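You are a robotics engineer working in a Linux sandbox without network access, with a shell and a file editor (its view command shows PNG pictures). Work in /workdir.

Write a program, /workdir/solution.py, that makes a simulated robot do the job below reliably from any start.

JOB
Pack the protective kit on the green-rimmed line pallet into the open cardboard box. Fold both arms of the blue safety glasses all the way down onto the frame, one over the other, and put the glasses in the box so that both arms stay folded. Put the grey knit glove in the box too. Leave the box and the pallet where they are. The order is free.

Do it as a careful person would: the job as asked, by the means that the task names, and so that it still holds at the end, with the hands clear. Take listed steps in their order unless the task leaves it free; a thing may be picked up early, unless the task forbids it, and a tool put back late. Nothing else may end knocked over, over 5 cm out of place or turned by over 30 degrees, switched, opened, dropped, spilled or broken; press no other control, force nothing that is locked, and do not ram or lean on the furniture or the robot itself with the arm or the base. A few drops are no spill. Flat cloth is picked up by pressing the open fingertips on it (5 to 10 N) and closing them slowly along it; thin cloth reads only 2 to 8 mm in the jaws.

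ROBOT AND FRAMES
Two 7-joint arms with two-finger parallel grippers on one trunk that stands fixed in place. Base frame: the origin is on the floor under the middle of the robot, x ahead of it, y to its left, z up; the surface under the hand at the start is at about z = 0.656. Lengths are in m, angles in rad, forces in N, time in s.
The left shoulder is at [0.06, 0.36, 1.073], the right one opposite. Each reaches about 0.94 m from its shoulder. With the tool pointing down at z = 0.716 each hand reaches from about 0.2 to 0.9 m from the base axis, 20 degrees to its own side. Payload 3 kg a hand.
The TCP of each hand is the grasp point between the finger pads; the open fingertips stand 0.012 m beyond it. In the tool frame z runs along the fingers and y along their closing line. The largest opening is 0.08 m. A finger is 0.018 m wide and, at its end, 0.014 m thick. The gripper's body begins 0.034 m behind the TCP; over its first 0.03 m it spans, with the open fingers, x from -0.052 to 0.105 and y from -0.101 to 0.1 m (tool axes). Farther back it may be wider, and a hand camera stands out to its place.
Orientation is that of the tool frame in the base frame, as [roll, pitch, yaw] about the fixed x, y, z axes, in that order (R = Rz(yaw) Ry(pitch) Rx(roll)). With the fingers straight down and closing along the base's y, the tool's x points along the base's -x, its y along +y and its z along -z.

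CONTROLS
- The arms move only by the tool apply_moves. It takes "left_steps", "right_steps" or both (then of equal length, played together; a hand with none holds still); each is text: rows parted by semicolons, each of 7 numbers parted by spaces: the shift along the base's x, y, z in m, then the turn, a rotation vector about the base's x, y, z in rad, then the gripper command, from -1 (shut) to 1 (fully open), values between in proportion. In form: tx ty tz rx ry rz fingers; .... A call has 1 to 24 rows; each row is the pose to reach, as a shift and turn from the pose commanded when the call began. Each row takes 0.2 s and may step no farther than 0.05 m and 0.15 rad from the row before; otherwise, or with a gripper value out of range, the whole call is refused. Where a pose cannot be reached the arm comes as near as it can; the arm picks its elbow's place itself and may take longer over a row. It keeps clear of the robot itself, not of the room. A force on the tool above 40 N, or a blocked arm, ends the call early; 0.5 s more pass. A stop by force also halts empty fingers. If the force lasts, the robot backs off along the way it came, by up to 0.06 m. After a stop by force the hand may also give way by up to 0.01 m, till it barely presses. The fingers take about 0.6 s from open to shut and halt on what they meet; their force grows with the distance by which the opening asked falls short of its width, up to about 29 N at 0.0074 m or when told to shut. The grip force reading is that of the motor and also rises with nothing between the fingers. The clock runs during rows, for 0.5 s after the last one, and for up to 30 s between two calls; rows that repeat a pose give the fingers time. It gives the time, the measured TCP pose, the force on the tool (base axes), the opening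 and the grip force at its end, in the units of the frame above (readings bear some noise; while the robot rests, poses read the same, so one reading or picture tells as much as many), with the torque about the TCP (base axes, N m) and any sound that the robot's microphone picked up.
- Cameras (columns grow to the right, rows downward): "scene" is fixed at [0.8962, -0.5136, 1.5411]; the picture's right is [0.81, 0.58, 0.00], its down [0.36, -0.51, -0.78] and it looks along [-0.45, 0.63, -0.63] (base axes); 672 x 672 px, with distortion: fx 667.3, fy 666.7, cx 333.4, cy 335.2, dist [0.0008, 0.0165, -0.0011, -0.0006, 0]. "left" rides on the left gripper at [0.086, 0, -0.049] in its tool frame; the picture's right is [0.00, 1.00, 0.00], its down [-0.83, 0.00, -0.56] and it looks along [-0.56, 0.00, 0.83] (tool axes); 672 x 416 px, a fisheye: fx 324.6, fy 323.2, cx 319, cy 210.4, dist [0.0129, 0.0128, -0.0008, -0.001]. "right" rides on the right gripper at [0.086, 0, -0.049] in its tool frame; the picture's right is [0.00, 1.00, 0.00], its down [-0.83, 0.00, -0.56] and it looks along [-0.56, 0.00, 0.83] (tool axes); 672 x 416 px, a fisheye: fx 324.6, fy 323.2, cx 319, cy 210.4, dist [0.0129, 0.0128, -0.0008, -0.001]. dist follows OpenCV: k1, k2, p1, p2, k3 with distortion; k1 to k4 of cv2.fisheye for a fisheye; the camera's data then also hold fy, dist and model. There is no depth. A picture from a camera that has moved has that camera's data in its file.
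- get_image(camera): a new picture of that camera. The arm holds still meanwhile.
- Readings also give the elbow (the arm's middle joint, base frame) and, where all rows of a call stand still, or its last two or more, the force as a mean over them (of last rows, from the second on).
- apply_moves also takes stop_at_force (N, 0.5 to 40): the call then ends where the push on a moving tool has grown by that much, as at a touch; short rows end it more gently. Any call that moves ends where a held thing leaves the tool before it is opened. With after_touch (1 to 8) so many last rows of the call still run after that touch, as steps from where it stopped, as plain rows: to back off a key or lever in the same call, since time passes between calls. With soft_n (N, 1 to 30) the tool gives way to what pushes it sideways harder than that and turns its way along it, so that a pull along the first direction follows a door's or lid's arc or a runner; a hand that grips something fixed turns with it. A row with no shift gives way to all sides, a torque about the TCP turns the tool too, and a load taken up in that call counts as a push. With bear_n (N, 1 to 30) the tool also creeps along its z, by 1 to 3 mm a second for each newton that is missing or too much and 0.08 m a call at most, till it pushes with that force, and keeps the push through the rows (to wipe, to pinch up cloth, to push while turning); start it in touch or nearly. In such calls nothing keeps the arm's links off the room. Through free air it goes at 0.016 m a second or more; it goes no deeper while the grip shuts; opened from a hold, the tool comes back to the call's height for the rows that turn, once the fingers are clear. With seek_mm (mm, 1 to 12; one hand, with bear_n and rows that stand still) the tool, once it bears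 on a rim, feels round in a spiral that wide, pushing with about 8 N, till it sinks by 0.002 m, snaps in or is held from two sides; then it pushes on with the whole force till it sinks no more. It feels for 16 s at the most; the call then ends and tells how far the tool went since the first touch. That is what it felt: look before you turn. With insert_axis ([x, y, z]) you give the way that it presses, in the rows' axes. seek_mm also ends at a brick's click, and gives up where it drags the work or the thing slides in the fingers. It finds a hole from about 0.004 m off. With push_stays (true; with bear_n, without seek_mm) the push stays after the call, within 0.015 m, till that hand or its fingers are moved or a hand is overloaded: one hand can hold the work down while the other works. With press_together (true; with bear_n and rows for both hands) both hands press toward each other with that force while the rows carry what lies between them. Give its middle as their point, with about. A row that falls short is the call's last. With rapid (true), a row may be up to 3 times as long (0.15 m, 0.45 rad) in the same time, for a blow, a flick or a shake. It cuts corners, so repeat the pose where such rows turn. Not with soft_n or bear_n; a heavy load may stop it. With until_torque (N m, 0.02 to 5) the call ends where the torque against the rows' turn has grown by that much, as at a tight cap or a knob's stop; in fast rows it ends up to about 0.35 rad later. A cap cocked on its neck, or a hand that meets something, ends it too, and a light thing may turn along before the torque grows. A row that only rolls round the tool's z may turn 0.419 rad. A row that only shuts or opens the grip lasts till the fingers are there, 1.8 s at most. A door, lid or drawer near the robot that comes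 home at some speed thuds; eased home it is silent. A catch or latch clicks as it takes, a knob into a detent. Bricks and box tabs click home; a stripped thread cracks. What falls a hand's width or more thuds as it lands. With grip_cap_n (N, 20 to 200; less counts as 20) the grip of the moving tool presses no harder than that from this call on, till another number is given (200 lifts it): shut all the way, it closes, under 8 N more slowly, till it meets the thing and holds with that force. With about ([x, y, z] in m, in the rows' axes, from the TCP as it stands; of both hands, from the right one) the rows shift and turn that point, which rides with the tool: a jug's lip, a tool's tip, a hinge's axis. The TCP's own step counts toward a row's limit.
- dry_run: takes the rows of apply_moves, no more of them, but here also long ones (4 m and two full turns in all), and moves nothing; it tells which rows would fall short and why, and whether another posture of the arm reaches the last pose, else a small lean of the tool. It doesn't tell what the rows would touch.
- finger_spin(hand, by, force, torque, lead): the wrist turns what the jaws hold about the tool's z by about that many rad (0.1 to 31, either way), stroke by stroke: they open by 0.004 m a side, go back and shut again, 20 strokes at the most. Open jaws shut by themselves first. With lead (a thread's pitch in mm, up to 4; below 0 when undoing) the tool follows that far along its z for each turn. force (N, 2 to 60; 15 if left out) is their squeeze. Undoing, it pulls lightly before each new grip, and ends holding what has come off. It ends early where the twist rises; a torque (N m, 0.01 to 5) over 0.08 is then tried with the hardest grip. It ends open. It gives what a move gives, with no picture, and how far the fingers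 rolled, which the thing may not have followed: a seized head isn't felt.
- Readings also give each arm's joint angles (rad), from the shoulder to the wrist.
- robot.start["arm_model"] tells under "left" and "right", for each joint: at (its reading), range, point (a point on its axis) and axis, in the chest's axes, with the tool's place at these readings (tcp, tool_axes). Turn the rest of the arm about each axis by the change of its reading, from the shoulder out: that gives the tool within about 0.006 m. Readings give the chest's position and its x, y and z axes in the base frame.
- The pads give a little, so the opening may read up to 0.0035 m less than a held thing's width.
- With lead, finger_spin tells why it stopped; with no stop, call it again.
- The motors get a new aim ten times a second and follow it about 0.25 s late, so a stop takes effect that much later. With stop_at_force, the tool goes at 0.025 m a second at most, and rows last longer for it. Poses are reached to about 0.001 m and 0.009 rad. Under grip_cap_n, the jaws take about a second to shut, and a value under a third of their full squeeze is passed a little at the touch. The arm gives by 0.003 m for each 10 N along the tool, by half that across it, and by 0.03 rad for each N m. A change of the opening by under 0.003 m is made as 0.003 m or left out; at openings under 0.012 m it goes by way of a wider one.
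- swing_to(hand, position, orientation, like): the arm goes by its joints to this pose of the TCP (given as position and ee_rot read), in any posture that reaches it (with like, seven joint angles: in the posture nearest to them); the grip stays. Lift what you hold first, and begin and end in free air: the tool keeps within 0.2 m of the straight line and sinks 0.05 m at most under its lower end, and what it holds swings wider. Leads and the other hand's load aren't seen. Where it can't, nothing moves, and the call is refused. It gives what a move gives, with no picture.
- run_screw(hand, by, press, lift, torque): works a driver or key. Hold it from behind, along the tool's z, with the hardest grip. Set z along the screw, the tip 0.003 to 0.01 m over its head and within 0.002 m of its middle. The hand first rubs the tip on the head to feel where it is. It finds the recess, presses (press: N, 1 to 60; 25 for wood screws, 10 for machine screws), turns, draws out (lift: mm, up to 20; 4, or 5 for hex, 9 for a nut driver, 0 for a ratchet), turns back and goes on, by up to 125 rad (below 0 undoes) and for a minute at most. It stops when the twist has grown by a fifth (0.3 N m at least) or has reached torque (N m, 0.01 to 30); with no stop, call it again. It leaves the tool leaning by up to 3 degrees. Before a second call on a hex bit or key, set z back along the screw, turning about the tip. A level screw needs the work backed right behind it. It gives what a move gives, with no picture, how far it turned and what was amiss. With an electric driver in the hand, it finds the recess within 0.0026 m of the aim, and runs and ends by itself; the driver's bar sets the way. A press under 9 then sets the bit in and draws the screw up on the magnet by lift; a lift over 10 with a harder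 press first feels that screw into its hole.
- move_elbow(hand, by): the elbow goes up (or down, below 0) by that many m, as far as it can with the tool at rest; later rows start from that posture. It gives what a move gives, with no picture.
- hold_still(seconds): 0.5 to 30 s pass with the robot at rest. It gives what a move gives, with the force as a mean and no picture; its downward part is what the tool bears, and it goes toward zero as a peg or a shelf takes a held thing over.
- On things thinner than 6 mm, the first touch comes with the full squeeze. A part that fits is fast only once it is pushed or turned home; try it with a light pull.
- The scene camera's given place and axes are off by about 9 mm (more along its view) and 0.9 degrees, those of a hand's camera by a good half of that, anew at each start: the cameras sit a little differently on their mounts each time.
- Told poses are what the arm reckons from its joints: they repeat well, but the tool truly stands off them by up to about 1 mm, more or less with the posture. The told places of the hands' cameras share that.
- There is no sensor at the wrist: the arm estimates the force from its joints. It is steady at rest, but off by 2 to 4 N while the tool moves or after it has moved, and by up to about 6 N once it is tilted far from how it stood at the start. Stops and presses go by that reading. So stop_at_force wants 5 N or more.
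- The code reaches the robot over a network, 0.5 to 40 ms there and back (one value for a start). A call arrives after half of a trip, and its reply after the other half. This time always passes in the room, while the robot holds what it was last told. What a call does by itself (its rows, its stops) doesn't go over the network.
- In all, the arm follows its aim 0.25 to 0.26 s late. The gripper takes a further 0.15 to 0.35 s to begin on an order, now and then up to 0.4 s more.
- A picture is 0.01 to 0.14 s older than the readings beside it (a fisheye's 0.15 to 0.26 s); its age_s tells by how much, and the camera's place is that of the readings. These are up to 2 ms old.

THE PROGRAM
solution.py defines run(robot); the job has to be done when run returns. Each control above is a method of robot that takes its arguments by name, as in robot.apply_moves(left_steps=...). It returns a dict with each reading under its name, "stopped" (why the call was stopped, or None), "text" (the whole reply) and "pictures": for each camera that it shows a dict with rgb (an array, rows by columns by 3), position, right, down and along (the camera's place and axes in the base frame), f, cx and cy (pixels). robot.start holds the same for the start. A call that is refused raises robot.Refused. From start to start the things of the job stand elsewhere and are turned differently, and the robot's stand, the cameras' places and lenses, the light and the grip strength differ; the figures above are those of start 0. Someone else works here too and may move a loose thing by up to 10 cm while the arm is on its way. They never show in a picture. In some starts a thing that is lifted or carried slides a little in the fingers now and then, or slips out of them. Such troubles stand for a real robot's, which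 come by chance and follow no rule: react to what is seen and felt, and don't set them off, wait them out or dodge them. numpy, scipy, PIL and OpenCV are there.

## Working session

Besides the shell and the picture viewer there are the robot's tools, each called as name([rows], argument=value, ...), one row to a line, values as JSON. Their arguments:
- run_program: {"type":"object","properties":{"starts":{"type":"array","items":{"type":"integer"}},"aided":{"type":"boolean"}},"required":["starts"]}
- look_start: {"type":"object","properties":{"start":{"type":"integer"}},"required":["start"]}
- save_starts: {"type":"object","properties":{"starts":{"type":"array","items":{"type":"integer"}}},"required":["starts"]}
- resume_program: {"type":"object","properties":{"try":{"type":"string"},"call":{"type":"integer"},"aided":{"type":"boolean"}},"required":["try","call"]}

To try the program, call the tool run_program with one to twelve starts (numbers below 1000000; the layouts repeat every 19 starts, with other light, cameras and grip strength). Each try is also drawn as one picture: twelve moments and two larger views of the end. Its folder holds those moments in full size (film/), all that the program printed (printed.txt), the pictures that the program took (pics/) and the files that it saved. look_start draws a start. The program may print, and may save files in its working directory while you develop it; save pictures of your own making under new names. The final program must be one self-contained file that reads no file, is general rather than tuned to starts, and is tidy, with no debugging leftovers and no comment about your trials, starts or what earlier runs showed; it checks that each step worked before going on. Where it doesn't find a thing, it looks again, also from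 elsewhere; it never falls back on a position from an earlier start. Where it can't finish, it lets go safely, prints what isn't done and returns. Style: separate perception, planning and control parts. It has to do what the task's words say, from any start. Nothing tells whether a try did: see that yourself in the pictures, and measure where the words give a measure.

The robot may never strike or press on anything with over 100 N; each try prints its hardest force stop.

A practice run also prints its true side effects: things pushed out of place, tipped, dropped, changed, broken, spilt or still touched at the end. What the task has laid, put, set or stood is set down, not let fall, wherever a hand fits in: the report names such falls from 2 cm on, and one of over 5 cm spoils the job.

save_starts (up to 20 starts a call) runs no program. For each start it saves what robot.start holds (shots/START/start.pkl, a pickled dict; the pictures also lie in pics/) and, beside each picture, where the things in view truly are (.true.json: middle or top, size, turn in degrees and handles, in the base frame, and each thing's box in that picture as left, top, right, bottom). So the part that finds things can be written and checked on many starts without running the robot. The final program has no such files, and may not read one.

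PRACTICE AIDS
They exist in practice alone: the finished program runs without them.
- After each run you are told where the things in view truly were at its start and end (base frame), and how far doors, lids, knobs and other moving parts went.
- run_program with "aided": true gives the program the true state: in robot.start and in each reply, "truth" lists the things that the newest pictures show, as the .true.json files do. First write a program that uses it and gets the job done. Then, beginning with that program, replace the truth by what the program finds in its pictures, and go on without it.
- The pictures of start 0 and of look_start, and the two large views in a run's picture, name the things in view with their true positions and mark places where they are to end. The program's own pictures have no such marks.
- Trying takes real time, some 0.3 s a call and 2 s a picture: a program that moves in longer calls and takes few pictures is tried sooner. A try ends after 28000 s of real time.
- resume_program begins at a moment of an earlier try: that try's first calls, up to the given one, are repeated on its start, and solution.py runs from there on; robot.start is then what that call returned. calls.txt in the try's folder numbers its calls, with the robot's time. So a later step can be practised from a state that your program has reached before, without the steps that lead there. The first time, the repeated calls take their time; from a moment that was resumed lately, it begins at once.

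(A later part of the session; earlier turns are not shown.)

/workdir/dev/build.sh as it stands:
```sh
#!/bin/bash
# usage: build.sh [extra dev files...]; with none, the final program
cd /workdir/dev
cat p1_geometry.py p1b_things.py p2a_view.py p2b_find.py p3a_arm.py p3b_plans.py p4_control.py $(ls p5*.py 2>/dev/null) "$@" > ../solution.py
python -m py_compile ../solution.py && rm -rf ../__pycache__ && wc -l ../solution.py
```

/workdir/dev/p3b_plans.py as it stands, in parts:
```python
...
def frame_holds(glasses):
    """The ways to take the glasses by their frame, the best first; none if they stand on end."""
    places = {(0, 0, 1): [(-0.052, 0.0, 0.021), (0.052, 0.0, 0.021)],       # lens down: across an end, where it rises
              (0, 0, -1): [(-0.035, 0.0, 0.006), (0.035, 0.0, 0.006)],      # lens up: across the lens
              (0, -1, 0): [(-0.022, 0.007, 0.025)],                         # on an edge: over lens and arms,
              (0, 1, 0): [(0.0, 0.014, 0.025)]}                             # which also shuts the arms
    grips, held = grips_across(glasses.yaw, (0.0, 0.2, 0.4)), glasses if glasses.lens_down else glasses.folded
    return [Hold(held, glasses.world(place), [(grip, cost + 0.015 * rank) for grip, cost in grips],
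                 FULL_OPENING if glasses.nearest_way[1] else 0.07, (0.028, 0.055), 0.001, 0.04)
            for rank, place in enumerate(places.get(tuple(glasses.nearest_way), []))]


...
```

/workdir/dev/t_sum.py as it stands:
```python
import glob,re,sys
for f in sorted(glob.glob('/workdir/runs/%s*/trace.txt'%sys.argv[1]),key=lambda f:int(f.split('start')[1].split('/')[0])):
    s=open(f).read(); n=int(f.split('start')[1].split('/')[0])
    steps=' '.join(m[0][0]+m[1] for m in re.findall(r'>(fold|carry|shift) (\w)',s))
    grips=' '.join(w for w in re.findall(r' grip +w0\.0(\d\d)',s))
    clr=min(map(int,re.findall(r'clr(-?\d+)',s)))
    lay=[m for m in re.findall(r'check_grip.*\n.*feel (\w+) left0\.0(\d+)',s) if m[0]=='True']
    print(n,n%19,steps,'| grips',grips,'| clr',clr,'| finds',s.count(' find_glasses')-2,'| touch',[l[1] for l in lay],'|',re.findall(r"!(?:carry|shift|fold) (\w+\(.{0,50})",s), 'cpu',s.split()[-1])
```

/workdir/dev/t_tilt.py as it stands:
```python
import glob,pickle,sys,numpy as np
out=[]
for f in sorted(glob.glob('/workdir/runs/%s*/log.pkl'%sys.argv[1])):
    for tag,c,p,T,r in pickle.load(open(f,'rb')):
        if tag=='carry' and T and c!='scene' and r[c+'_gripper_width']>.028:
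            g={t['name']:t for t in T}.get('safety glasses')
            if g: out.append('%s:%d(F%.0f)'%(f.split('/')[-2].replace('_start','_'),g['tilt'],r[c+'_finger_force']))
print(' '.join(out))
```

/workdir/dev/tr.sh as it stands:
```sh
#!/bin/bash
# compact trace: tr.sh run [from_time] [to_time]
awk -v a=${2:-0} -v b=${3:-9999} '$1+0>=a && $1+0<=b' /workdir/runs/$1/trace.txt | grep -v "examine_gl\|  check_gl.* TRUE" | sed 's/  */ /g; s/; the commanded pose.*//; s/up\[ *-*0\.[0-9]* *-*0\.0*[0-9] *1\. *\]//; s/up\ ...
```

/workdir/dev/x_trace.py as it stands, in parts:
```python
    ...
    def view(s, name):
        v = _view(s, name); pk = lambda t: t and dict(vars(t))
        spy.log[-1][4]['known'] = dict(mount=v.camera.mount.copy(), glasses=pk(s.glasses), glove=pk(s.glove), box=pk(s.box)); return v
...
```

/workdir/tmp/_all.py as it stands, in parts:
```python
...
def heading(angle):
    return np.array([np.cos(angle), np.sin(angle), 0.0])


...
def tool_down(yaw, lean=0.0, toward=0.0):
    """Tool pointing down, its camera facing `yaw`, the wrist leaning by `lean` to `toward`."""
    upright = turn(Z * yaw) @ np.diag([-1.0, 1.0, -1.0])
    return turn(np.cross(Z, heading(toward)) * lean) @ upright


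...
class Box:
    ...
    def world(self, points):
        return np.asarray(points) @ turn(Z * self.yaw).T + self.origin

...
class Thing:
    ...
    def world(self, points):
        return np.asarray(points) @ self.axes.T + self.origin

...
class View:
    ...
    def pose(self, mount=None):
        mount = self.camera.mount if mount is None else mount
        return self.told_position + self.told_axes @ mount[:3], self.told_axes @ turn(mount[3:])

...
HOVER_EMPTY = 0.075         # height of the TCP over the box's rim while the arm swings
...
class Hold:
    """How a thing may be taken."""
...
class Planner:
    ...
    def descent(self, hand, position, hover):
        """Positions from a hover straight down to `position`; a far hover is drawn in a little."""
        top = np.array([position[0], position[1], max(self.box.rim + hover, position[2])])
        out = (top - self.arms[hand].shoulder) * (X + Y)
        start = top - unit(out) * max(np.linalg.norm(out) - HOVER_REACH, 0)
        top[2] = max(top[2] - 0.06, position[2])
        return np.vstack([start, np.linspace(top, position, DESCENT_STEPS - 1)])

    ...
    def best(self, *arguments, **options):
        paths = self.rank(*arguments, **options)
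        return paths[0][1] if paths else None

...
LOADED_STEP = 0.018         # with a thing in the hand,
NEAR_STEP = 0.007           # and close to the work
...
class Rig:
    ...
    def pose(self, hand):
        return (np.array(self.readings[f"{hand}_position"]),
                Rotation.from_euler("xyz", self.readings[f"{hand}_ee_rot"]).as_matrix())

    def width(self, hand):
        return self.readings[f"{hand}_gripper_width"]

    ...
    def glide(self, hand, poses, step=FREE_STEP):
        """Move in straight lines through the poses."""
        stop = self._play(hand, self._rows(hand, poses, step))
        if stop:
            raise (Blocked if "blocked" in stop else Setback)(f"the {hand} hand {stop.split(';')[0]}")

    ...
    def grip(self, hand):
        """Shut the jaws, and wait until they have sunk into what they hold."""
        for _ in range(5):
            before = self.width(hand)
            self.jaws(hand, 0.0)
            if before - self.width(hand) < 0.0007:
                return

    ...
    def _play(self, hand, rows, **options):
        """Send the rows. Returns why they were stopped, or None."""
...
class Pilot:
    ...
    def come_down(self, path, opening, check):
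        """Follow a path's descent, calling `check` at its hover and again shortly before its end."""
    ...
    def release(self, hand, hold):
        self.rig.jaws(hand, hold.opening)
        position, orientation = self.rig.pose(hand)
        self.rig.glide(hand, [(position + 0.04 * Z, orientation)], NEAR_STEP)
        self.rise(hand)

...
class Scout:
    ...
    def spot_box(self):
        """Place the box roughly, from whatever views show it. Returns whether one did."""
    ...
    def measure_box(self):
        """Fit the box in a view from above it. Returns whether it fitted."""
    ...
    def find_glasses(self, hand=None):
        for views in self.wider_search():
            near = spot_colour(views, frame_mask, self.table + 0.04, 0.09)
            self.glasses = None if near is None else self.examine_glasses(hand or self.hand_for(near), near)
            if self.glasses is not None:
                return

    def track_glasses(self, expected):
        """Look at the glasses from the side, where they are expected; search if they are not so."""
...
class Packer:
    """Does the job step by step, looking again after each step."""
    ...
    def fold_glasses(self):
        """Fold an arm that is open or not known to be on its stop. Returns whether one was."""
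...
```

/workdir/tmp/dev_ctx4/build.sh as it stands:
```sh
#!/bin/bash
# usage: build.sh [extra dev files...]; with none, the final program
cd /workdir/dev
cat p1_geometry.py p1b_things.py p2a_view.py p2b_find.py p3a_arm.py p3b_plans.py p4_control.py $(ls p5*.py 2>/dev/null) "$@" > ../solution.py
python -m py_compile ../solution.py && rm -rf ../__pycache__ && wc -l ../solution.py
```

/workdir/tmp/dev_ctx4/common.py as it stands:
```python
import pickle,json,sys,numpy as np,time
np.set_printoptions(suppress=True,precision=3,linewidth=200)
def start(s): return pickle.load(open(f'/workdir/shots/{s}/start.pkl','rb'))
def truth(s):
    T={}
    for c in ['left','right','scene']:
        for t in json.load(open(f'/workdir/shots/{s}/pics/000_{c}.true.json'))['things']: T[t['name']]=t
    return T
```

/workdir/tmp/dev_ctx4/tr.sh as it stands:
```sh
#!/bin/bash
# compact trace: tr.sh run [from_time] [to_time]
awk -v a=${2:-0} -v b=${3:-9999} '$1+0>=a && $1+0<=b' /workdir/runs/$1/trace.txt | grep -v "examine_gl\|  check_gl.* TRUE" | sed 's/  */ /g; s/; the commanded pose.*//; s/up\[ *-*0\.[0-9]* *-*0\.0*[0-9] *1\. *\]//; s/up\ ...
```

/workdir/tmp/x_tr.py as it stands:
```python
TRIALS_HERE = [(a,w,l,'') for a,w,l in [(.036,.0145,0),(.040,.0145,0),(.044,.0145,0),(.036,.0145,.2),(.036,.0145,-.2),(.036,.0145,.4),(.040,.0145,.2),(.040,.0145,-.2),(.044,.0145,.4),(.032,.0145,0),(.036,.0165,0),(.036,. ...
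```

```bash
cd /workdir/dev && cat > x_hold.py <<'E'


# ---------------- dev only: compare grips on the glasses ----------------
def run(robot):
    P = Packer(robot); s, pl, pi, rig = P.scout, P.planner, P.pilot, P.rig
    s.spot_box(); s.find_glasses('right'); s.measure_box()
    def tilt():
        rig.view('right'); g = robot.truth['safety glasses']; return g['tilt']
    for k, (u, w, lean) in enumerate(TRIALS_HERE):
        for _ in range(4):
            if s.glasses is None or not s.glasses.raised_arms: break
            P.presses_due = [0, 0]; P.fold_glasses()
        g = s.glasses
        if g is None or not g.lens_down: break
        out = g.yaw + (np.pi if u < 0 else 0)       # lean > 0: the wrist leans outward, away from the middle
        point = g.world([u, 0.0, w]); Rs = [tool_down(out + f, lean, out) for f in (np.pi, 0)]
        pos = np.repeat(pl.descent('right', point, HOVER_EMPTY)[None], 2, axis=0)
        take = pl.best('right', pos, np.array(Rs), [0, .02], 0.07)
        if take is None: print(k, 'no take'); continue
        hold = Hold(g, point, [], 0.07, (0.02, 0.055), 0.001, 0.04)
        R = take.orientations[-1]; ws = []
        try:
            pi.come_down(take, hold.opening, lambda h: None)
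            ws.append('Fz%.0f' % rig.readings['right_wrist_force'][2])
            rig.grip('right'); ws.append('w%.1f F%.0f' % (rig.width('right') * 1e3, rig.readings['right_finger_force']))
            p = rig.pose('right')[0] + 0.07 * Z
            rig.glide('right', [(p, R)], LOADED_STEP); ws.append('t%d' % tilt())
            for amp in (0.03, 0.07, 0.14):
                stop = rig._play('right', [(p + amp * Z, R)] * 2 + [(p, R)] * 2 + [(p + amp * Z, R)] * 2 + [(p, R)] * 2, rapid=True)
                t = tilt(); ws.append('t%d' % t + ('!' if stop else ''))
                if t > 12 or stop: break
            ws.append('w%.1f' % (rig.width('right') * 1e3))
            rig.glide('right', [(point + 0.004 * Z, R)], NEAR_STEP)
        except Setback as e: ws.append(str(e)[:40])
        pi.release('right', hold)
        s.track_glasses(g)
        T = robot.truth
        print(k, u, w, lean, 'cam%+.0f' % (R[:, 0] @ heading(out)), ' '.join(ws), [T[n]['now'] for n in ('glasses left arm', 'glasses right arm')])
E
cat > mk_hold.sh <<'E'
#!/bin/bash
cd /workdir/dev; echo "TRIALS_HERE = $1" > /workdir/tmp/x_tr.py; ./build.sh x_log.py /workdir/tmp/x_tr.py x_hold.py x_trace.py
E
chmod +x mk_hold.sh; ./mk_hold.sh "[(.052,.021,0),(-.052,.021,0),(.052,.021,.2),(.052,.021,-.2),(.048,.017,0),(-.048,.017,0),(.042,.0155,0),(-.042,.0155,0),(.035,.0145,0),(-.035,.0145,0),(.052,.017,0),(-.052,.017,0)]"; grep -A12 '"safety glasses"' /workdir/shots/6/*scene*.true.json /workdir/shots/6/pics/*scene*.true.json 2>/dev/null | head -0; python - <<'E'
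from common import *
print(truth(6)['safety glasses'])
E
```

```text
1974 ../solution.py
{'name': 'safety glasses', 'centre': [0.563, -0.183, 0.74], 'size': [0.144, 0.045, 0.04], 'yaw': 166.0, 'tilt': 0, 'foot_top_z': [0.72, 0.76], 'box': [211, 328, 269, 389]}
```

run_program(starts=[82], aided=true)

```text
start 82: the program ran to its end; ended at 515 s after 345 calls; force stops 0; side effects: none; picture: runs/027_start82/film.png
truly, at the start (base frame, m): glasses left arm middle [0.63, -0.212, 0.82], turned to 0.0 degrees (shut 0.0, open 88.0); glasses right arm middle [0.489, -0.183, 0.82], turned to 0.0 degrees (shut 0.0, open 88.0); safety glasses middle [0.563, -0.183, 0.74], turned 166.0 degrees; open carton top [0.761, 0.136, 0.726], turned -179.0 degrees; knit glove middle [0.738, -0.153, 0.733]; open cardboard box middle [0.759, 0.139, 0.84], turned -179.0 degrees
truly, at the end (base frame, m): glasses left arm middle [0.608, -0.189, 0.763], turned to 88.0 degrees (shut 0.0, open 88.0); glasses right arm middle [0.582, -0.188, 0.763], turned to 88.0 degrees (shut 0.0, open 88.0); safety glasses middle [0.601, -0.174, 0.74], turned 159.0 degrees; open carton top [0.761, 0.136, 0.726], turned -179.0 degrees; knit glove middle [0.738, -0.153, 0.733]; open cardboard box middle [0.759, 0.139, 0.84], turned -179.0 degrees; split pin middle [0.425, -0.21, 0.721], turned 20.0 degrees; conveyor roller middle [0.695, -0.24, 0.637], turned to 0.1 degrees (shut 0.0, open 360.0); conveyor roller middle [0.695, -0.365, 0.637], turned to 0.0 degrees (shut 0.0, open 360.0); conveyor roller middle [0.695, -0.115, 0.637], turned to 0.0 degrees (shut 0.0, open 360.0)
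truly, parts that move: glasses left arm turns from 0 (shut) to 88 (open) degrees: 0 at the start, 0 to 88 on the way, 88 at the end; glasses right arm turns from 0 (shut) to 88 (open) degrees: 0 at the start, 0 to 88 on the way, 88 at the end; first pallet turntable turns from 0 (shut) to 360 (open) degrees: 0 at the start, 0 to 0 on the way, 0 at the end; conveyor roller turns from 0 (shut) to 360 (open) degrees: 0 at the start, 0 to 0.1 on the way, 0.1 at the end; conveyor roller turns from 0 (shut) to 360 (open) degrees: 0 at the start, 0 to 0 on the way, 0 at the end; conveyor roller turns from 0 (shut) to 360 (open) degrees: 0 at the start, 0 to 0 on the way, 0 at the end; conveyor roller turns from 0 (shut) to 360 (open) degrees: 0 at the start, 0 to 0 on the way, 0 at the end; conveyor roller turns from 0 (shut) to 360 (open) degrees: 0 at the start, 0 to 0 on the way, 0 at the end
0 0.052 0.021 0 cam+1 Fz-1 w37.6 F20 t31 t31 w37.6 [88.0, 86.3]
1 -0.052 0.021 0 cam+1 Fz-3 w38.0 F20 t1 t1 t1 t1 w37.6 [88.0, 86.9]
2 0.052 0.021 0.2 cam+1 Fz-2 w37.6 F20 t1 t2 t2 t2 w37.6 [88.0, 87.4]
3 0.052 0.021 -0.2 cam+1 Fz-0 w37.8 F21 t0 t0 t2 t2 w37.6 [88.0, 87.8]
4 0.048 0.017 0 cam+1 Fz1 w37.8 F20 t1 t5 t6 t10 w37.6 [88.0, 88.0]
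5 -0.048 0.017 0 cam+1 Fz-2 w37.8 F20 the right hand stopped in row 4 (right h [88.0, 88.0]
6 0.042 0.0155 0 cam+1 Fz-1 w44.4 F20 t0 t1 t3 t5 w44.2 [88.0, 88.0]
7 -0.042 0.0155 0 cam+1 Fz-2 w44.4 F20 t1 t1 t1 t7 w44.2 [88.0, 88.0]
8 0.035 0.0145 0 cam+1 Fz-2 w44.2 F20 t1 t1 t1 t2 w44.2 [88.0, 88.0]
9 -0.035 0.0145 0 cam+1 Fz-3 w44.4 F20 t1 t1 t3 t7 w44.2 [88.0, 88.0]
10 0.052 0.017 0 cam+1 Fz-1 w38.0 F20 t0 t1 t0 t0 w37.8 [88.0, 88.0]
11 -0.052 0.017 0 cam+1 Fz-1 w37.8 F20 t0 t1 t1 t1 w37.6 [88.0, 88.0]
```

```bash
cd /workdir && sed -i 's/\[(-0.052, 0.0, 0.021), (0.052, 0.0, 0.021)\]/[(-0.052, 0.0, 0.017), (0.052, 0.0, 0.017)]/' dev/p3b_plans.py && (python dev/t_plan.py 0 1 2 3 4 5 6 7 8 9 > tmp/pa.txt & python dev/t_plan.py 10 11 12 13 14 15 16 17 18 > tmp/pb.txt; wait; cat tmp/pa.txt tmp/pb.txt | sed 's/ fold .*| glasses/ G/; s/ t .*//')
```

```text
 0 G l 10l 19L | glove l -0l  7
 1 G l 13l  1L | glove FAIL SHIFT wr  7r 80 then l 20l  6
 2 G r-17r 22R | glove r 20r 11
 3 G l 10l-58L | glove FAIL SHIFT wr 20r 77 then l 20l-62
 4 G r 13r 24L | glove r 12r 10
 5 G l-12l 13R | glove FAIL SHIFT fr 20r 78 then l 20l  8
 6 G l -6l  5R | glove FAIL SHIFT wr  7r 73 then l 20l  8
 7 G l 10l 22L | glove r  7r 12
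 8 G r 10r 16L | glove r 20r  4
 9 G l 10l 14L | glove r  7r  4
10 G l -6l  7R | glove r  8r  5
11 G l 10l 18L | glove r 18r  5
12 G l -6l 25R | glove l 20l  8
13 G l 10l -1L | glove r  7r-11
14 G r 10r 21L | glove r 20r  4
15 G l  3l -9L | glove r  5r-12
16 G l 10l 20L | glove l 20l 12
17 G l 10l 18L | glove l 20l  5
18 G l 10l -6L | glove FAIL SHIFT wr  1r 74 then l 14l -1
```

```bash
cd /workdir && dev/build.sh x_log.py x_trace.py
```

```text
1935 ../solution.py
```

run_program(starts=[82,21,39,16,31], aided=true)

```text
start 82: the program ran to its end; ended at 277 s after 155 calls; force stops 0; side effects: none; picture: runs/028_start82/film.png
truly, at the start (base frame, m): glasses left arm middle [0.63, -0.212, 0.82], turned to 0.0 degrees (shut 0.0, open 88.0); glasses right arm middle [0.489, -0.183, 0.82], turned to 0.0 degrees (shut 0.0, open 88.0); safety glasses middle [0.563, -0.183, 0.74], turned 166.0 degrees; open carton top [0.761, 0.136, 0.726], turned -179.0 degrees; knit glove middle [0.738, -0.153, 0.733]; open cardboard box middle [0.759, 0.139, 0.84], turned -179.0 degrees
truly, at the end (base frame, m): glasses left arm middle [0.664, 0.119, 0.769], turned to 88.0 degrees (shut 0.0, open 88.0); glasses right arm middle [0.682, 0.138, 0.769], turned to 88.0 degrees (shut 0.0, open 88.0); safety glasses middle [0.681, 0.115, 0.746], turned 30.0 degrees; open carton top [0.761, 0.136, 0.726], turned -179.0 degrees; knit glove middle [0.825, 0.111, 0.739]; open cardboard box middle [0.759, 0.139, 0.84], turned -179.0 degrees
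truly, parts that move: glasses left arm turns from 0 (shut) to 88 (open) degrees: 0 at the start, 0 to 88 on the way, 88 at the end; glasses right arm turns from 0 (shut) to 88 (open) degrees: 0 at the start, 0 to 88 on the way, 88 at the end; first pallet turntable turns from 0 (shut) to 360 (open) degrees: 0 at the start, 0 to 0 on the way, 0 at the end; conveyor roller turns from 0 (shut) to 360 (open) degrees: 0 at the start, 0 to 0.1 on the way, 0 at the end; conveyor roller turns from 0 (shut) to 360 (open) degrees: 0 at the start, 0 to 0.1 on the way, 0 at the end; conveyor roller turns from 0 (shut) to 360 (open) degrees: 0 at the start, 0 to 0 on the way, 0 at the end; conveyor roller turns from 0 (shut) to 360 (open) degrees: 0 at the start, 0 to 0.1 on the way, 0 at the end; conveyor roller turns from 0 (shut) to 360 (open) degrees: 0 at the start, 0 to 0 on the way, 0 at the end
The glasses are folded and packed, and so is the glove.

start 21: the program ran to its end; ended at 211 s after 124 calls; force stops 0; side effects: none; picture: runs/028_start21/film.png
truly, at the start (base frame, m): glasses left arm middle [0.556, -0.048, 0.82], turned to 0.0 degrees (shut 0.0, open 88.0); glasses right arm middle [0.428, -0.115, 0.82], turned to 0.0 degrees (shut 0.0, open 88.0); safety glasses middle [0.486, -0.068, 0.74], turned -156.0 degrees; open carton top [0.511, 0.193, 0.726], turned 8.0 degrees; knit glove middle [0.738, -0.153, 0.733]; open cardboard box middle [0.513, 0.191, 0.84], turned 8.0 degrees
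truly, at the end (base frame, m): glasses left arm middle [0.429, 0.121, 0.769], turned to 88.0 degrees (shut 0.0, open 88.0); glasses right arm middle [0.444, 0.142, 0.769], turned to 88.0 degrees (shut 0.0, open 88.0); safety glasses middle [0.446, 0.119, 0.746], turned 36.0 degrees; open carton top [0.511, 0.193, 0.726], turned 8.0 degrees; knit glove middle [0.6, 0.196, 0.739]; open cardboard box middle [0.513, 0.191, 0.84], turned 8.0 degrees
truly, parts that move: glasses left arm turns from 0 (shut) to 88 (open) degrees: 0 at the start, 0 to 88 on the way, 88 at the end; glasses right arm turns from 0 (shut) to 88 (open) degrees: 0 at the start, 0 to 88 on the way, 88 at the end; first pallet turntable turns from 0 (shut) to 360 (open) degrees: 0 at the start, 0 to 0 on the way, -0 at the end; conveyor roller turns from 0 (shut) to 360 (open) degrees: 0 at the start, 0 to 0.1 on the way, 0.1 at the end; conveyor roller turns from 0 (shut) to 360 (open) degrees: 0 at the start, 0 to 0.1 on the way, 0.1 at the end; conveyor roller turns from 0 (shut) to 360 (open) degrees: 0 at the start, 0 to 0.1 on the way, 0.1 at the end; conveyor roller turns from 0 (shut) to 360 (open) degrees: 0 at the start, 0 to 0.1 on the way, 0.1 at the end; conveyor roller turns from 0 (shut) to 360 (open) degrees: 0 at the start, 0 to 0 on the way, 0 at the end
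The glasses are folded and packed, and so is the glove.

start 39: the program ran to its end; ended at 386 s after 216 calls; force stops 0; side effects: none; picture: runs/028_start39/film.png
truly, at the start (base frame, m): glasses left arm middle [0.467, -0.288, 0.82], turned to 0.0 degrees (shut 0.0, open 88.0); glasses right arm middle [0.534, -0.161, 0.82], turned to 0.0 degrees (shut 0.0, open 88.0); safety glasses middle [0.513, -0.232, 0.74], turned 59.0 degrees; open carton top [0.647, 0.195, 0.726], turned -85.0 degrees; knit glove middle [0.688, -0.153, 0.733]; open cardboard box middle [0.644, 0.193, 0.84], turned -85.0 degrees
truly, at the end (base frame, m): glasses left arm middle [0.652, 0.247, 0.769], turned to 88.0 degrees (shut 0.0, open 88.0); glasses right arm middle [0.628, 0.236, 0.769], turned to 88.0 degrees (shut 0.0, open 88.0); safety glasses middle [0.638, 0.257, 0.746], turned -173.0 degrees; open carton top [0.647, 0.195, 0.726], turned -85.0 degrees; knit glove middle [0.625, 0.106, 0.739]; open cardboard box middle [0.644, 0.193, 0.84], turned -85.0 degrees; second core drill carriage lock middle [0.554, 0.858, 1.094], turned to 0.0 degrees (shut 0.0, open 180.0)
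truly, parts that move: glasses left arm turns from 0 (shut) to 88 (open) degrees: 0 at the start, 0 to 88 on the way, 88 at the end; glasses right arm turns from 0 (shut) to 88 (open) degrees: 0 at the start, 0 to 88 on the way, 88 at the end; second core drill carriage lock turns from 0 (shut) to 180 (open) degrees: 0 at the start, 0 to 0 on the way, 0 at the end; first pallet turntable turns from 0 (shut) to 360 (open) degrees: 0 at the start, 0 to 0 on the way, 0 at the end; conveyor roller turns from 0 (shut) to 360 (open) degrees: 0 at the start, 0 to 0.1 on the way, 0.1 at the end; conveyor roller turns from 0 (shut) to 360 (open) degrees: 0 at the start, 0 to 0.1 on the way, 0.1 at the end; conveyor roller turns from 0 (shut) to 360 (open) degrees: 0 at the start, 0 to 0 on the way, 0 at the end; conveyor roller turns from 0 (shut) to 360 (open) degrees: 0 at the start, 0 to 0 on the way, 0 at the end
Looking again: the left hand stopped in row 7 (left hand): the held thing left the tool.
The glasses are folded and packed, and so is the glove.

start 16: the program ran to its end; ended at 241 s after 123 calls; force stops 0; side effects: none; picture: runs/028_start16/film.png
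truly, at the start (base frame, m): glasses left arm middle [0.382, -0.093, 0.82], turned to 0.0 degrees (shut 0.0, open 88.0); glasses right arm middle [0.521, -0.054, 0.82], turned to 0.0 degrees (shut 0.0, open 88.0); safety glasses middle [0.455, -0.088, 0.74], turned 13.0 degrees; open carton top [0.507, 0.285, 0.726], turned -1.0 degrees; knit glove middle [0.688, -0.103, 0.733]; open cardboard box middle [0.509, 0.282, 0.84], turned -1.0 degrees
truly, at the end (base frame, m): glasses left arm middle [0.441, 0.252, 0.769], turned to 88.0 degrees (shut 0.0, open 88.0); glasses right arm middle [0.436, 0.226, 0.769], turned to 88.0 degrees (shut 0.0, open 88.0); safety glasses middle [0.425, 0.247, 0.746], turned -120.0 degrees; open carton top [0.507, 0.285, 0.726], turned -1.0 degrees; knit glove middle [0.551, 0.273, 0.739]; open cardboard box middle [0.509, 0.282, 0.84], turned -1.0 degrees
truly, parts that move: glasses left arm turns from 0 (shut) to 88 (open) degrees: 0 at the start, 0 to 88 on the way, 88 at the end; glasses right arm turns from 0 (shut) to 88 (open) degrees: 0 at the start, 0 to 88 on the way, 88 at the end; first pallet turntable turns from 0 (shut) to 360 (open) degrees: 0 at the start, 0 to 0 on the way, 0 at the end; conveyor roller turns from 0 (shut) to 360 (open) degrees: 0 at the start, 0 to 0 on the way, 0 at the end; conveyor roller turns from 0 (shut) to 360 (open) degrees: 0 at the start, 0 to 0.1 on the way, 0.1 at the end; conveyor roller turns from 0 (shut) to 360 (open) degrees: 0 at the start, 0 to 0 on the way, 0 at the end; conveyor roller turns from 0 (shut) to 360 (open) degrees: 0 at the start, 0 to 0 on the way, 0 at the end; conveyor roller turns from 0 (shut) to 360 (open) degrees: 0 at the start, 0 to 0 on the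 way, 0 at the end
The glasses are folded and packed, and so is the glove.

start 31: the program ran to its end; ended at 258 s after 146 calls; force stops 0; side effects: none; picture: runs/028_start31/film.png
truly, at the start (base frame, m): glasses left arm middle [0.425, 0.04, 0.82], turned to 0.0 degrees (shut 0.0, open 88.0); glasses right arm middle [0.552, -0.028, 0.82], turned to 0.0 degrees (shut 0.0, open 88.0); safety glasses middle [0.481, -0.007, 0.74], turned -31.0 degrees; open carton top [0.557, 0.245, 0.726], turned -178.0 degrees; knit glove middle [0.688, -0.103, 0.733]; open cardboard box middle [0.555, 0.248, 0.84], turned -178.0 degrees
truly, at the end (base frame, m): glasses left arm middle [0.495, 0.22, 0.769], turned to 88.0 degrees (shut 0.0, open 88.0); glasses right arm middle [0.478, 0.199, 0.769], turned to 88.0 degrees (shut 0.0, open 88.0); safety glasses middle [0.478, 0.222, 0.746], turned -146.0 degrees; open carton top [0.557, 0.245, 0.726], turned -177.0 degrees; knit glove middle [0.62, 0.24, 0.739]; open cardboard box middle [0.555, 0.248, 0.84], turned -177.0 degrees
truly, parts that move: glasses left arm turns from 0 (shut) to 88 (open) degrees: 0 at the start, 0 to 88 on the way, 88 at the end; glasses right arm turns from 0 (shut) to 88 (open) degrees: 0 at the start, 0 to 88 on the way, 88 at the end; first pallet turntable turns from 0 (shut) to 360 (open) degrees: 0 at the start, 0 to 0 on the way, 0 at the end; conveyor roller turns from 0 (shut) to 360 (open) degrees: 0 at the start, 0 to 0 on the way, -0 at the end; conveyor roller turns from 0 (shut) to 360 (open) degrees: 0 at the start, 0 to 0 on the way, -0 at the end; conveyor roller turns from 0 (shut) to 360 (open) degrees: 0 at the start, 0 to 0 on the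 way, -0 at the end; conveyor roller turns from 0 (shut) to 360 (open) degrees: 0 at the start, 0 to 0 on the way, -0 at the end; conveyor roller turns from 0 (shut) to 360 (open) degrees: 0 at the start, 0 to 0 on the way, 0 at the end
The glasses are folded and packed, and so is the glove.
```

```bash
cd /workdir && python dev/t_sum.py 028; python dev/t_tilt.py 028; dev/tr.sh 028_start39 112 260 | grep -v "measure_box\|track_glove\|feel False" | cut -c1-150
```

```text
16 16 fr fr cl cl | grips 37 14 05 | clr 15 | finds 0 | touch [] | [] cpu 21
21 2 fr fr cr cr | grips 38 18 07 | clr 17 | finds 0 | touch [] | [] cpu 17
31 12 sr fr fr cl cl | grips 04 37 05 | clr 19 | finds 0 | touch [] | [] cpu 25
39 1 fr fr cl fr fr cl sr cl | grips 38 38 07 07 | clr 17 | finds 0 | touch [] | ["Setback('the left hand stopped in row 7 (left hand): the h"] cpu 26
82 6 fr fr cl sr cl | grips 37 08 08 | clr 23 | finds 0 | touch [] | [] cpu 18
028_16:1(F36) 028_21:0(F21) 028_31:1(F36) 028_39:1(F20) 028_82:1(F19)
133.1 #78 grip w0.0382 z0.7367
133.1 #78 check_grip w0.0382 z0.737
134.9 #79 STOP stopped in row 7 (left hand): the held thing left the tool
134.9 #79 >put_back l[[ 0.486 -0.276 0.737] s12]
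140.9 #83 !carry Setback('the left hand stopped in row 7 (left hand): the held thing left the tool')
156.2 #92 track_glasses off19mm/1d G[ 0.509 -0.251 0.72 ] y60  f[85.6 87.1] TRUE [0.509, -0.252, 0.74] y59.0 tilt0 f[88.0, 88.0] pic18
162.6 #96 >fold r[[ 0.493 -0.251 1.035] s20]
182.1 #106 feel True left0.0085 F[-0.6, -0.1, 1.0] w0.0000 clr152
191.8 #112 track_glasses off1mm/0d G[ 0.509 -0.251 0.72 ] y60  f[87.2 87.9] TRUE [0.509, -0.252, 0.74] y59.0 tilt0 f[88.0, 88.0] pic22
191.8 #112 >fold r[[ 0.494 -0.234 1.035] s20]
210.9 #122 feel True left0.0088 F[1.9, -0.4, 0.9] w0.0000 clr144
220.7 #128 track_glasses off1mm/0d G[ 0.508 -0.252 0.72 ] y60  f[87.4 87.9] TRUE [0.509, -0.252, 0.74] y59.0 tilt0 f[88.0, 88.0] pic25
220.7 #128 >carry l[[ 0.483 -0.297 0.737] s12]l[[0.692 0.26 0.744] s1] at[-0.052 -0. 0.017] turn126
241.3 #139 grip w0.0380 z0.7364
241.3 #139 check_grip w0.0380 z0.736
247.5 #141 check_grip w0.0380 z1.101
256.4 #145 check_grip w0.0377 z0.764
```

```bash
cd /workdir/dev && ./mk_hold.sh "[(.054,.017,0),(-.054,.017,0),(.054,.017,.2),(-.054,.017,.2),(.054,.017,-.2),(-.054,.017,-.2),(.054,.017,.4),(-.054,.017,.4),(.051,.016,0),(-.051,.016,0),(.057,.018,0),(-.057,.018,0),(.048,.017,0),(-.048,.017,0)]"
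```

```text
1974 ../solution.py
```

run_program(starts=[63], aided=true)

```text
start 63: the program ran to its end; ended at 615 s after 415 calls; force stops 0; side effects: none; picture: runs/029_start63/film.png
truly, at the start (base frame, m): glasses left arm middle [0.63, -0.212, 0.82], turned to 0.0 degrees (shut 0.0, open 88.0); glasses right arm middle [0.489, -0.183, 0.82], turned to 0.0 degrees (shut 0.0, open 88.0); safety glasses middle [0.563, -0.183, 0.74], turned 166.0 degrees; open carton top [0.761, 0.136, 0.726], turned -179.0 degrees; knit glove middle [0.738, -0.153, 0.733]; open cardboard box middle [0.759, 0.139, 0.84], turned -179.0 degrees
truly, at the end (base frame, m): glasses left arm middle [0.578, -0.184, 0.763], turned to 88.0 degrees (shut 0.0, open 88.0); glasses right arm middle [0.552, -0.185, 0.763], turned to 88.0 degrees (shut 0.0, open 88.0); safety glasses middle [0.569, -0.169, 0.74], turned 165.0 degrees; open carton top [0.761, 0.136, 0.726], turned -179.0 degrees; knit glove middle [0.738, -0.153, 0.733]; open cardboard box middle [0.759, 0.139, 0.84], turned -179.0 degrees; split pin middle [0.425, -0.21, 0.721], turned 20.0 degrees; conveyor roller middle [0.695, -0.24, 0.637], turned to 0.1 degrees (shut 0.0, open 360.0); conveyor roller middle [0.695, -0.365, 0.637], turned to 0.0 degrees (shut 0.0, open 360.0)
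truly, parts that move: glasses left arm turns from 0 (shut) to 88 (open) degrees: 0 at the start, 0 to 88 on the way, 88 at the end; glasses right arm turns from 0 (shut) to 88 (open) degrees: 0 at the start, 0 to 88 on the way, 88 at the end; first pallet turntable turns from 0 (shut) to 360 (open) degrees: 0 at the start, 0 to 0 on the way, 0 at the end; conveyor roller turns from 0 (shut) to 360 (open) degrees: 0 at the start, 0 to 0.1 on the way, 0 at the end; conveyor roller turns from 0 (shut) to 360 (open) degrees: 0 at the start, 0 to 0.1 on the way, 0.1 at the end; conveyor roller turns from 0 (shut) to 360 (open) degrees: 0 at the start, 0 to 0 on the way, 0 at the end; conveyor roller turns from 0 (shut) to 360 (open) degrees: 0 at the start, 0 to 0.1 on the way, 0 at the end; conveyor roller turns from 0 (shut) to 360 (open) degrees: 0 at the start, 0 to 0 on the way, 0 at the end
0 0.054 0.017 0 cam+1 Fz-1 w37.8 F21 t1 t1 t1 t0 w37.6 [88.0, 88.0]
1 -0.054 0.017 0 cam+1 Fz-3 w38.0 F21 t1 t1 t1 t0 w37.8 [88.0, 88.0]
2 0.054 0.017 0.2 cam+1 Fz-2 w37.6 F22 t0 t0 t0 t0 w37.6 [88.0, 88.0]
3 -0.054 0.017 0.2 cam+1 Fz-2 w38.0 F21 t0 t1 t1 t0 w37.8 [88.0, 88.0]
4 0.054 0.017 -0.2 cam+1 Fz-1 w37.8 F20 t0 t0 t0 t0 w37.6 [88.0, 88.0]
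5 -0.054 0.017 -0.2 cam+1 Fz-2 w37.6 F22 t1 t1 t0 t0 w37.6 [88.0, 88.0]
6 0.054 0.017 0.4 cam-1 Fz-2 w37.8 F21 t0 t1 t1 t0 w37.6 [88.0, 88.0]
7 -0.054 0.017 0.4 cam-1 Fz0 w37.8 F21 t0 t0 t0 t0 w37.8 [88.0, 88.0]
8 0.051 0.016 0 cam+1 Fz-3 w37.8 F21 t1 t0 t1 t1 w37.6 [88.0, 88.0]
9 -0.051 0.016 0 cam+1 Fz0 w37.8 F21 t0 t1 t0 t0 w37.6 [88.0, 88.0]
10 0.057 0.018 0 cam+1 Fz-3 w37.6 F21 t0 t0 t0 t1 w37.6 [88.0, 88.0]
11 -0.057 0.018 0 cam+1 Fz-1 w38.0 F21 t0 t0 t0 t0 w37.8 [88.0, 88.0]
12 0.048 0.017 0 cam+1 Fz-2 w37.8 F21 t0 t1 t0 t0 w37.6 [88.0, 88.0]
13 -0.048 0.017 0 cam+1 Fz-3 w38.0 F21 t1 t1 t1 t1 w37.8 [88.0, 88.0]
```

```bash
cd /workdir && ls dev && cat dev/build.sh && wc -l dev/p*.py
```

```text
base0.py
build.sh
common.py
ed.py
feas.py
fit0.py
fit1.py
fit2.py
fit3.py
iktest.py
kin0.py
lib.py
mk_grip.sh
mk_hold.sh
mont.py
ov0.py
p1_geometry.py
p1b_things.py
p2a_view.py
p2b_find.py
p3a_arm.py
p3b_plans.py
p4_control.py
p5_job.py
t_cal.py
t_col.py
t_fit.py
t_grips.py
t_lay.py
t_mask.py
t_plan.py
t_rob.py
t_start.py
t_sum.py
t_tilt.py
t_x.py
t_y.py
tr.sh
x_drop.py
x_exp.py
x_grip.py
x_hold.py
x_inbox.py
x_log.py
x_tip.py
x_trace.py
#!/bin/bash
# usage: build.sh [extra dev files...]; with none, the final program
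cd /workdir/dev
cat p1_geometry.py p1b_things.py p2a_view.py p2b_find.py p3a_arm.py p3b_plans.py p4_control.py $(ls p5*.py 2>/dev/null) "$@" > ../solution.py
python -m py_compile ../solution.py && rm -rf ../__pycache__ && wc -l ../solution.py
  133 dev/p1_geometry.py
  120 dev/p1b_things.py
  168 dev/p2a_view.py
  353 dev/p2b_find.py
  116 dev/p3a_arm.py
  396 dev/p3b_plans.py
  230 dev/p4_control.py
  331 dev/p5_job.py
 1847 total
```

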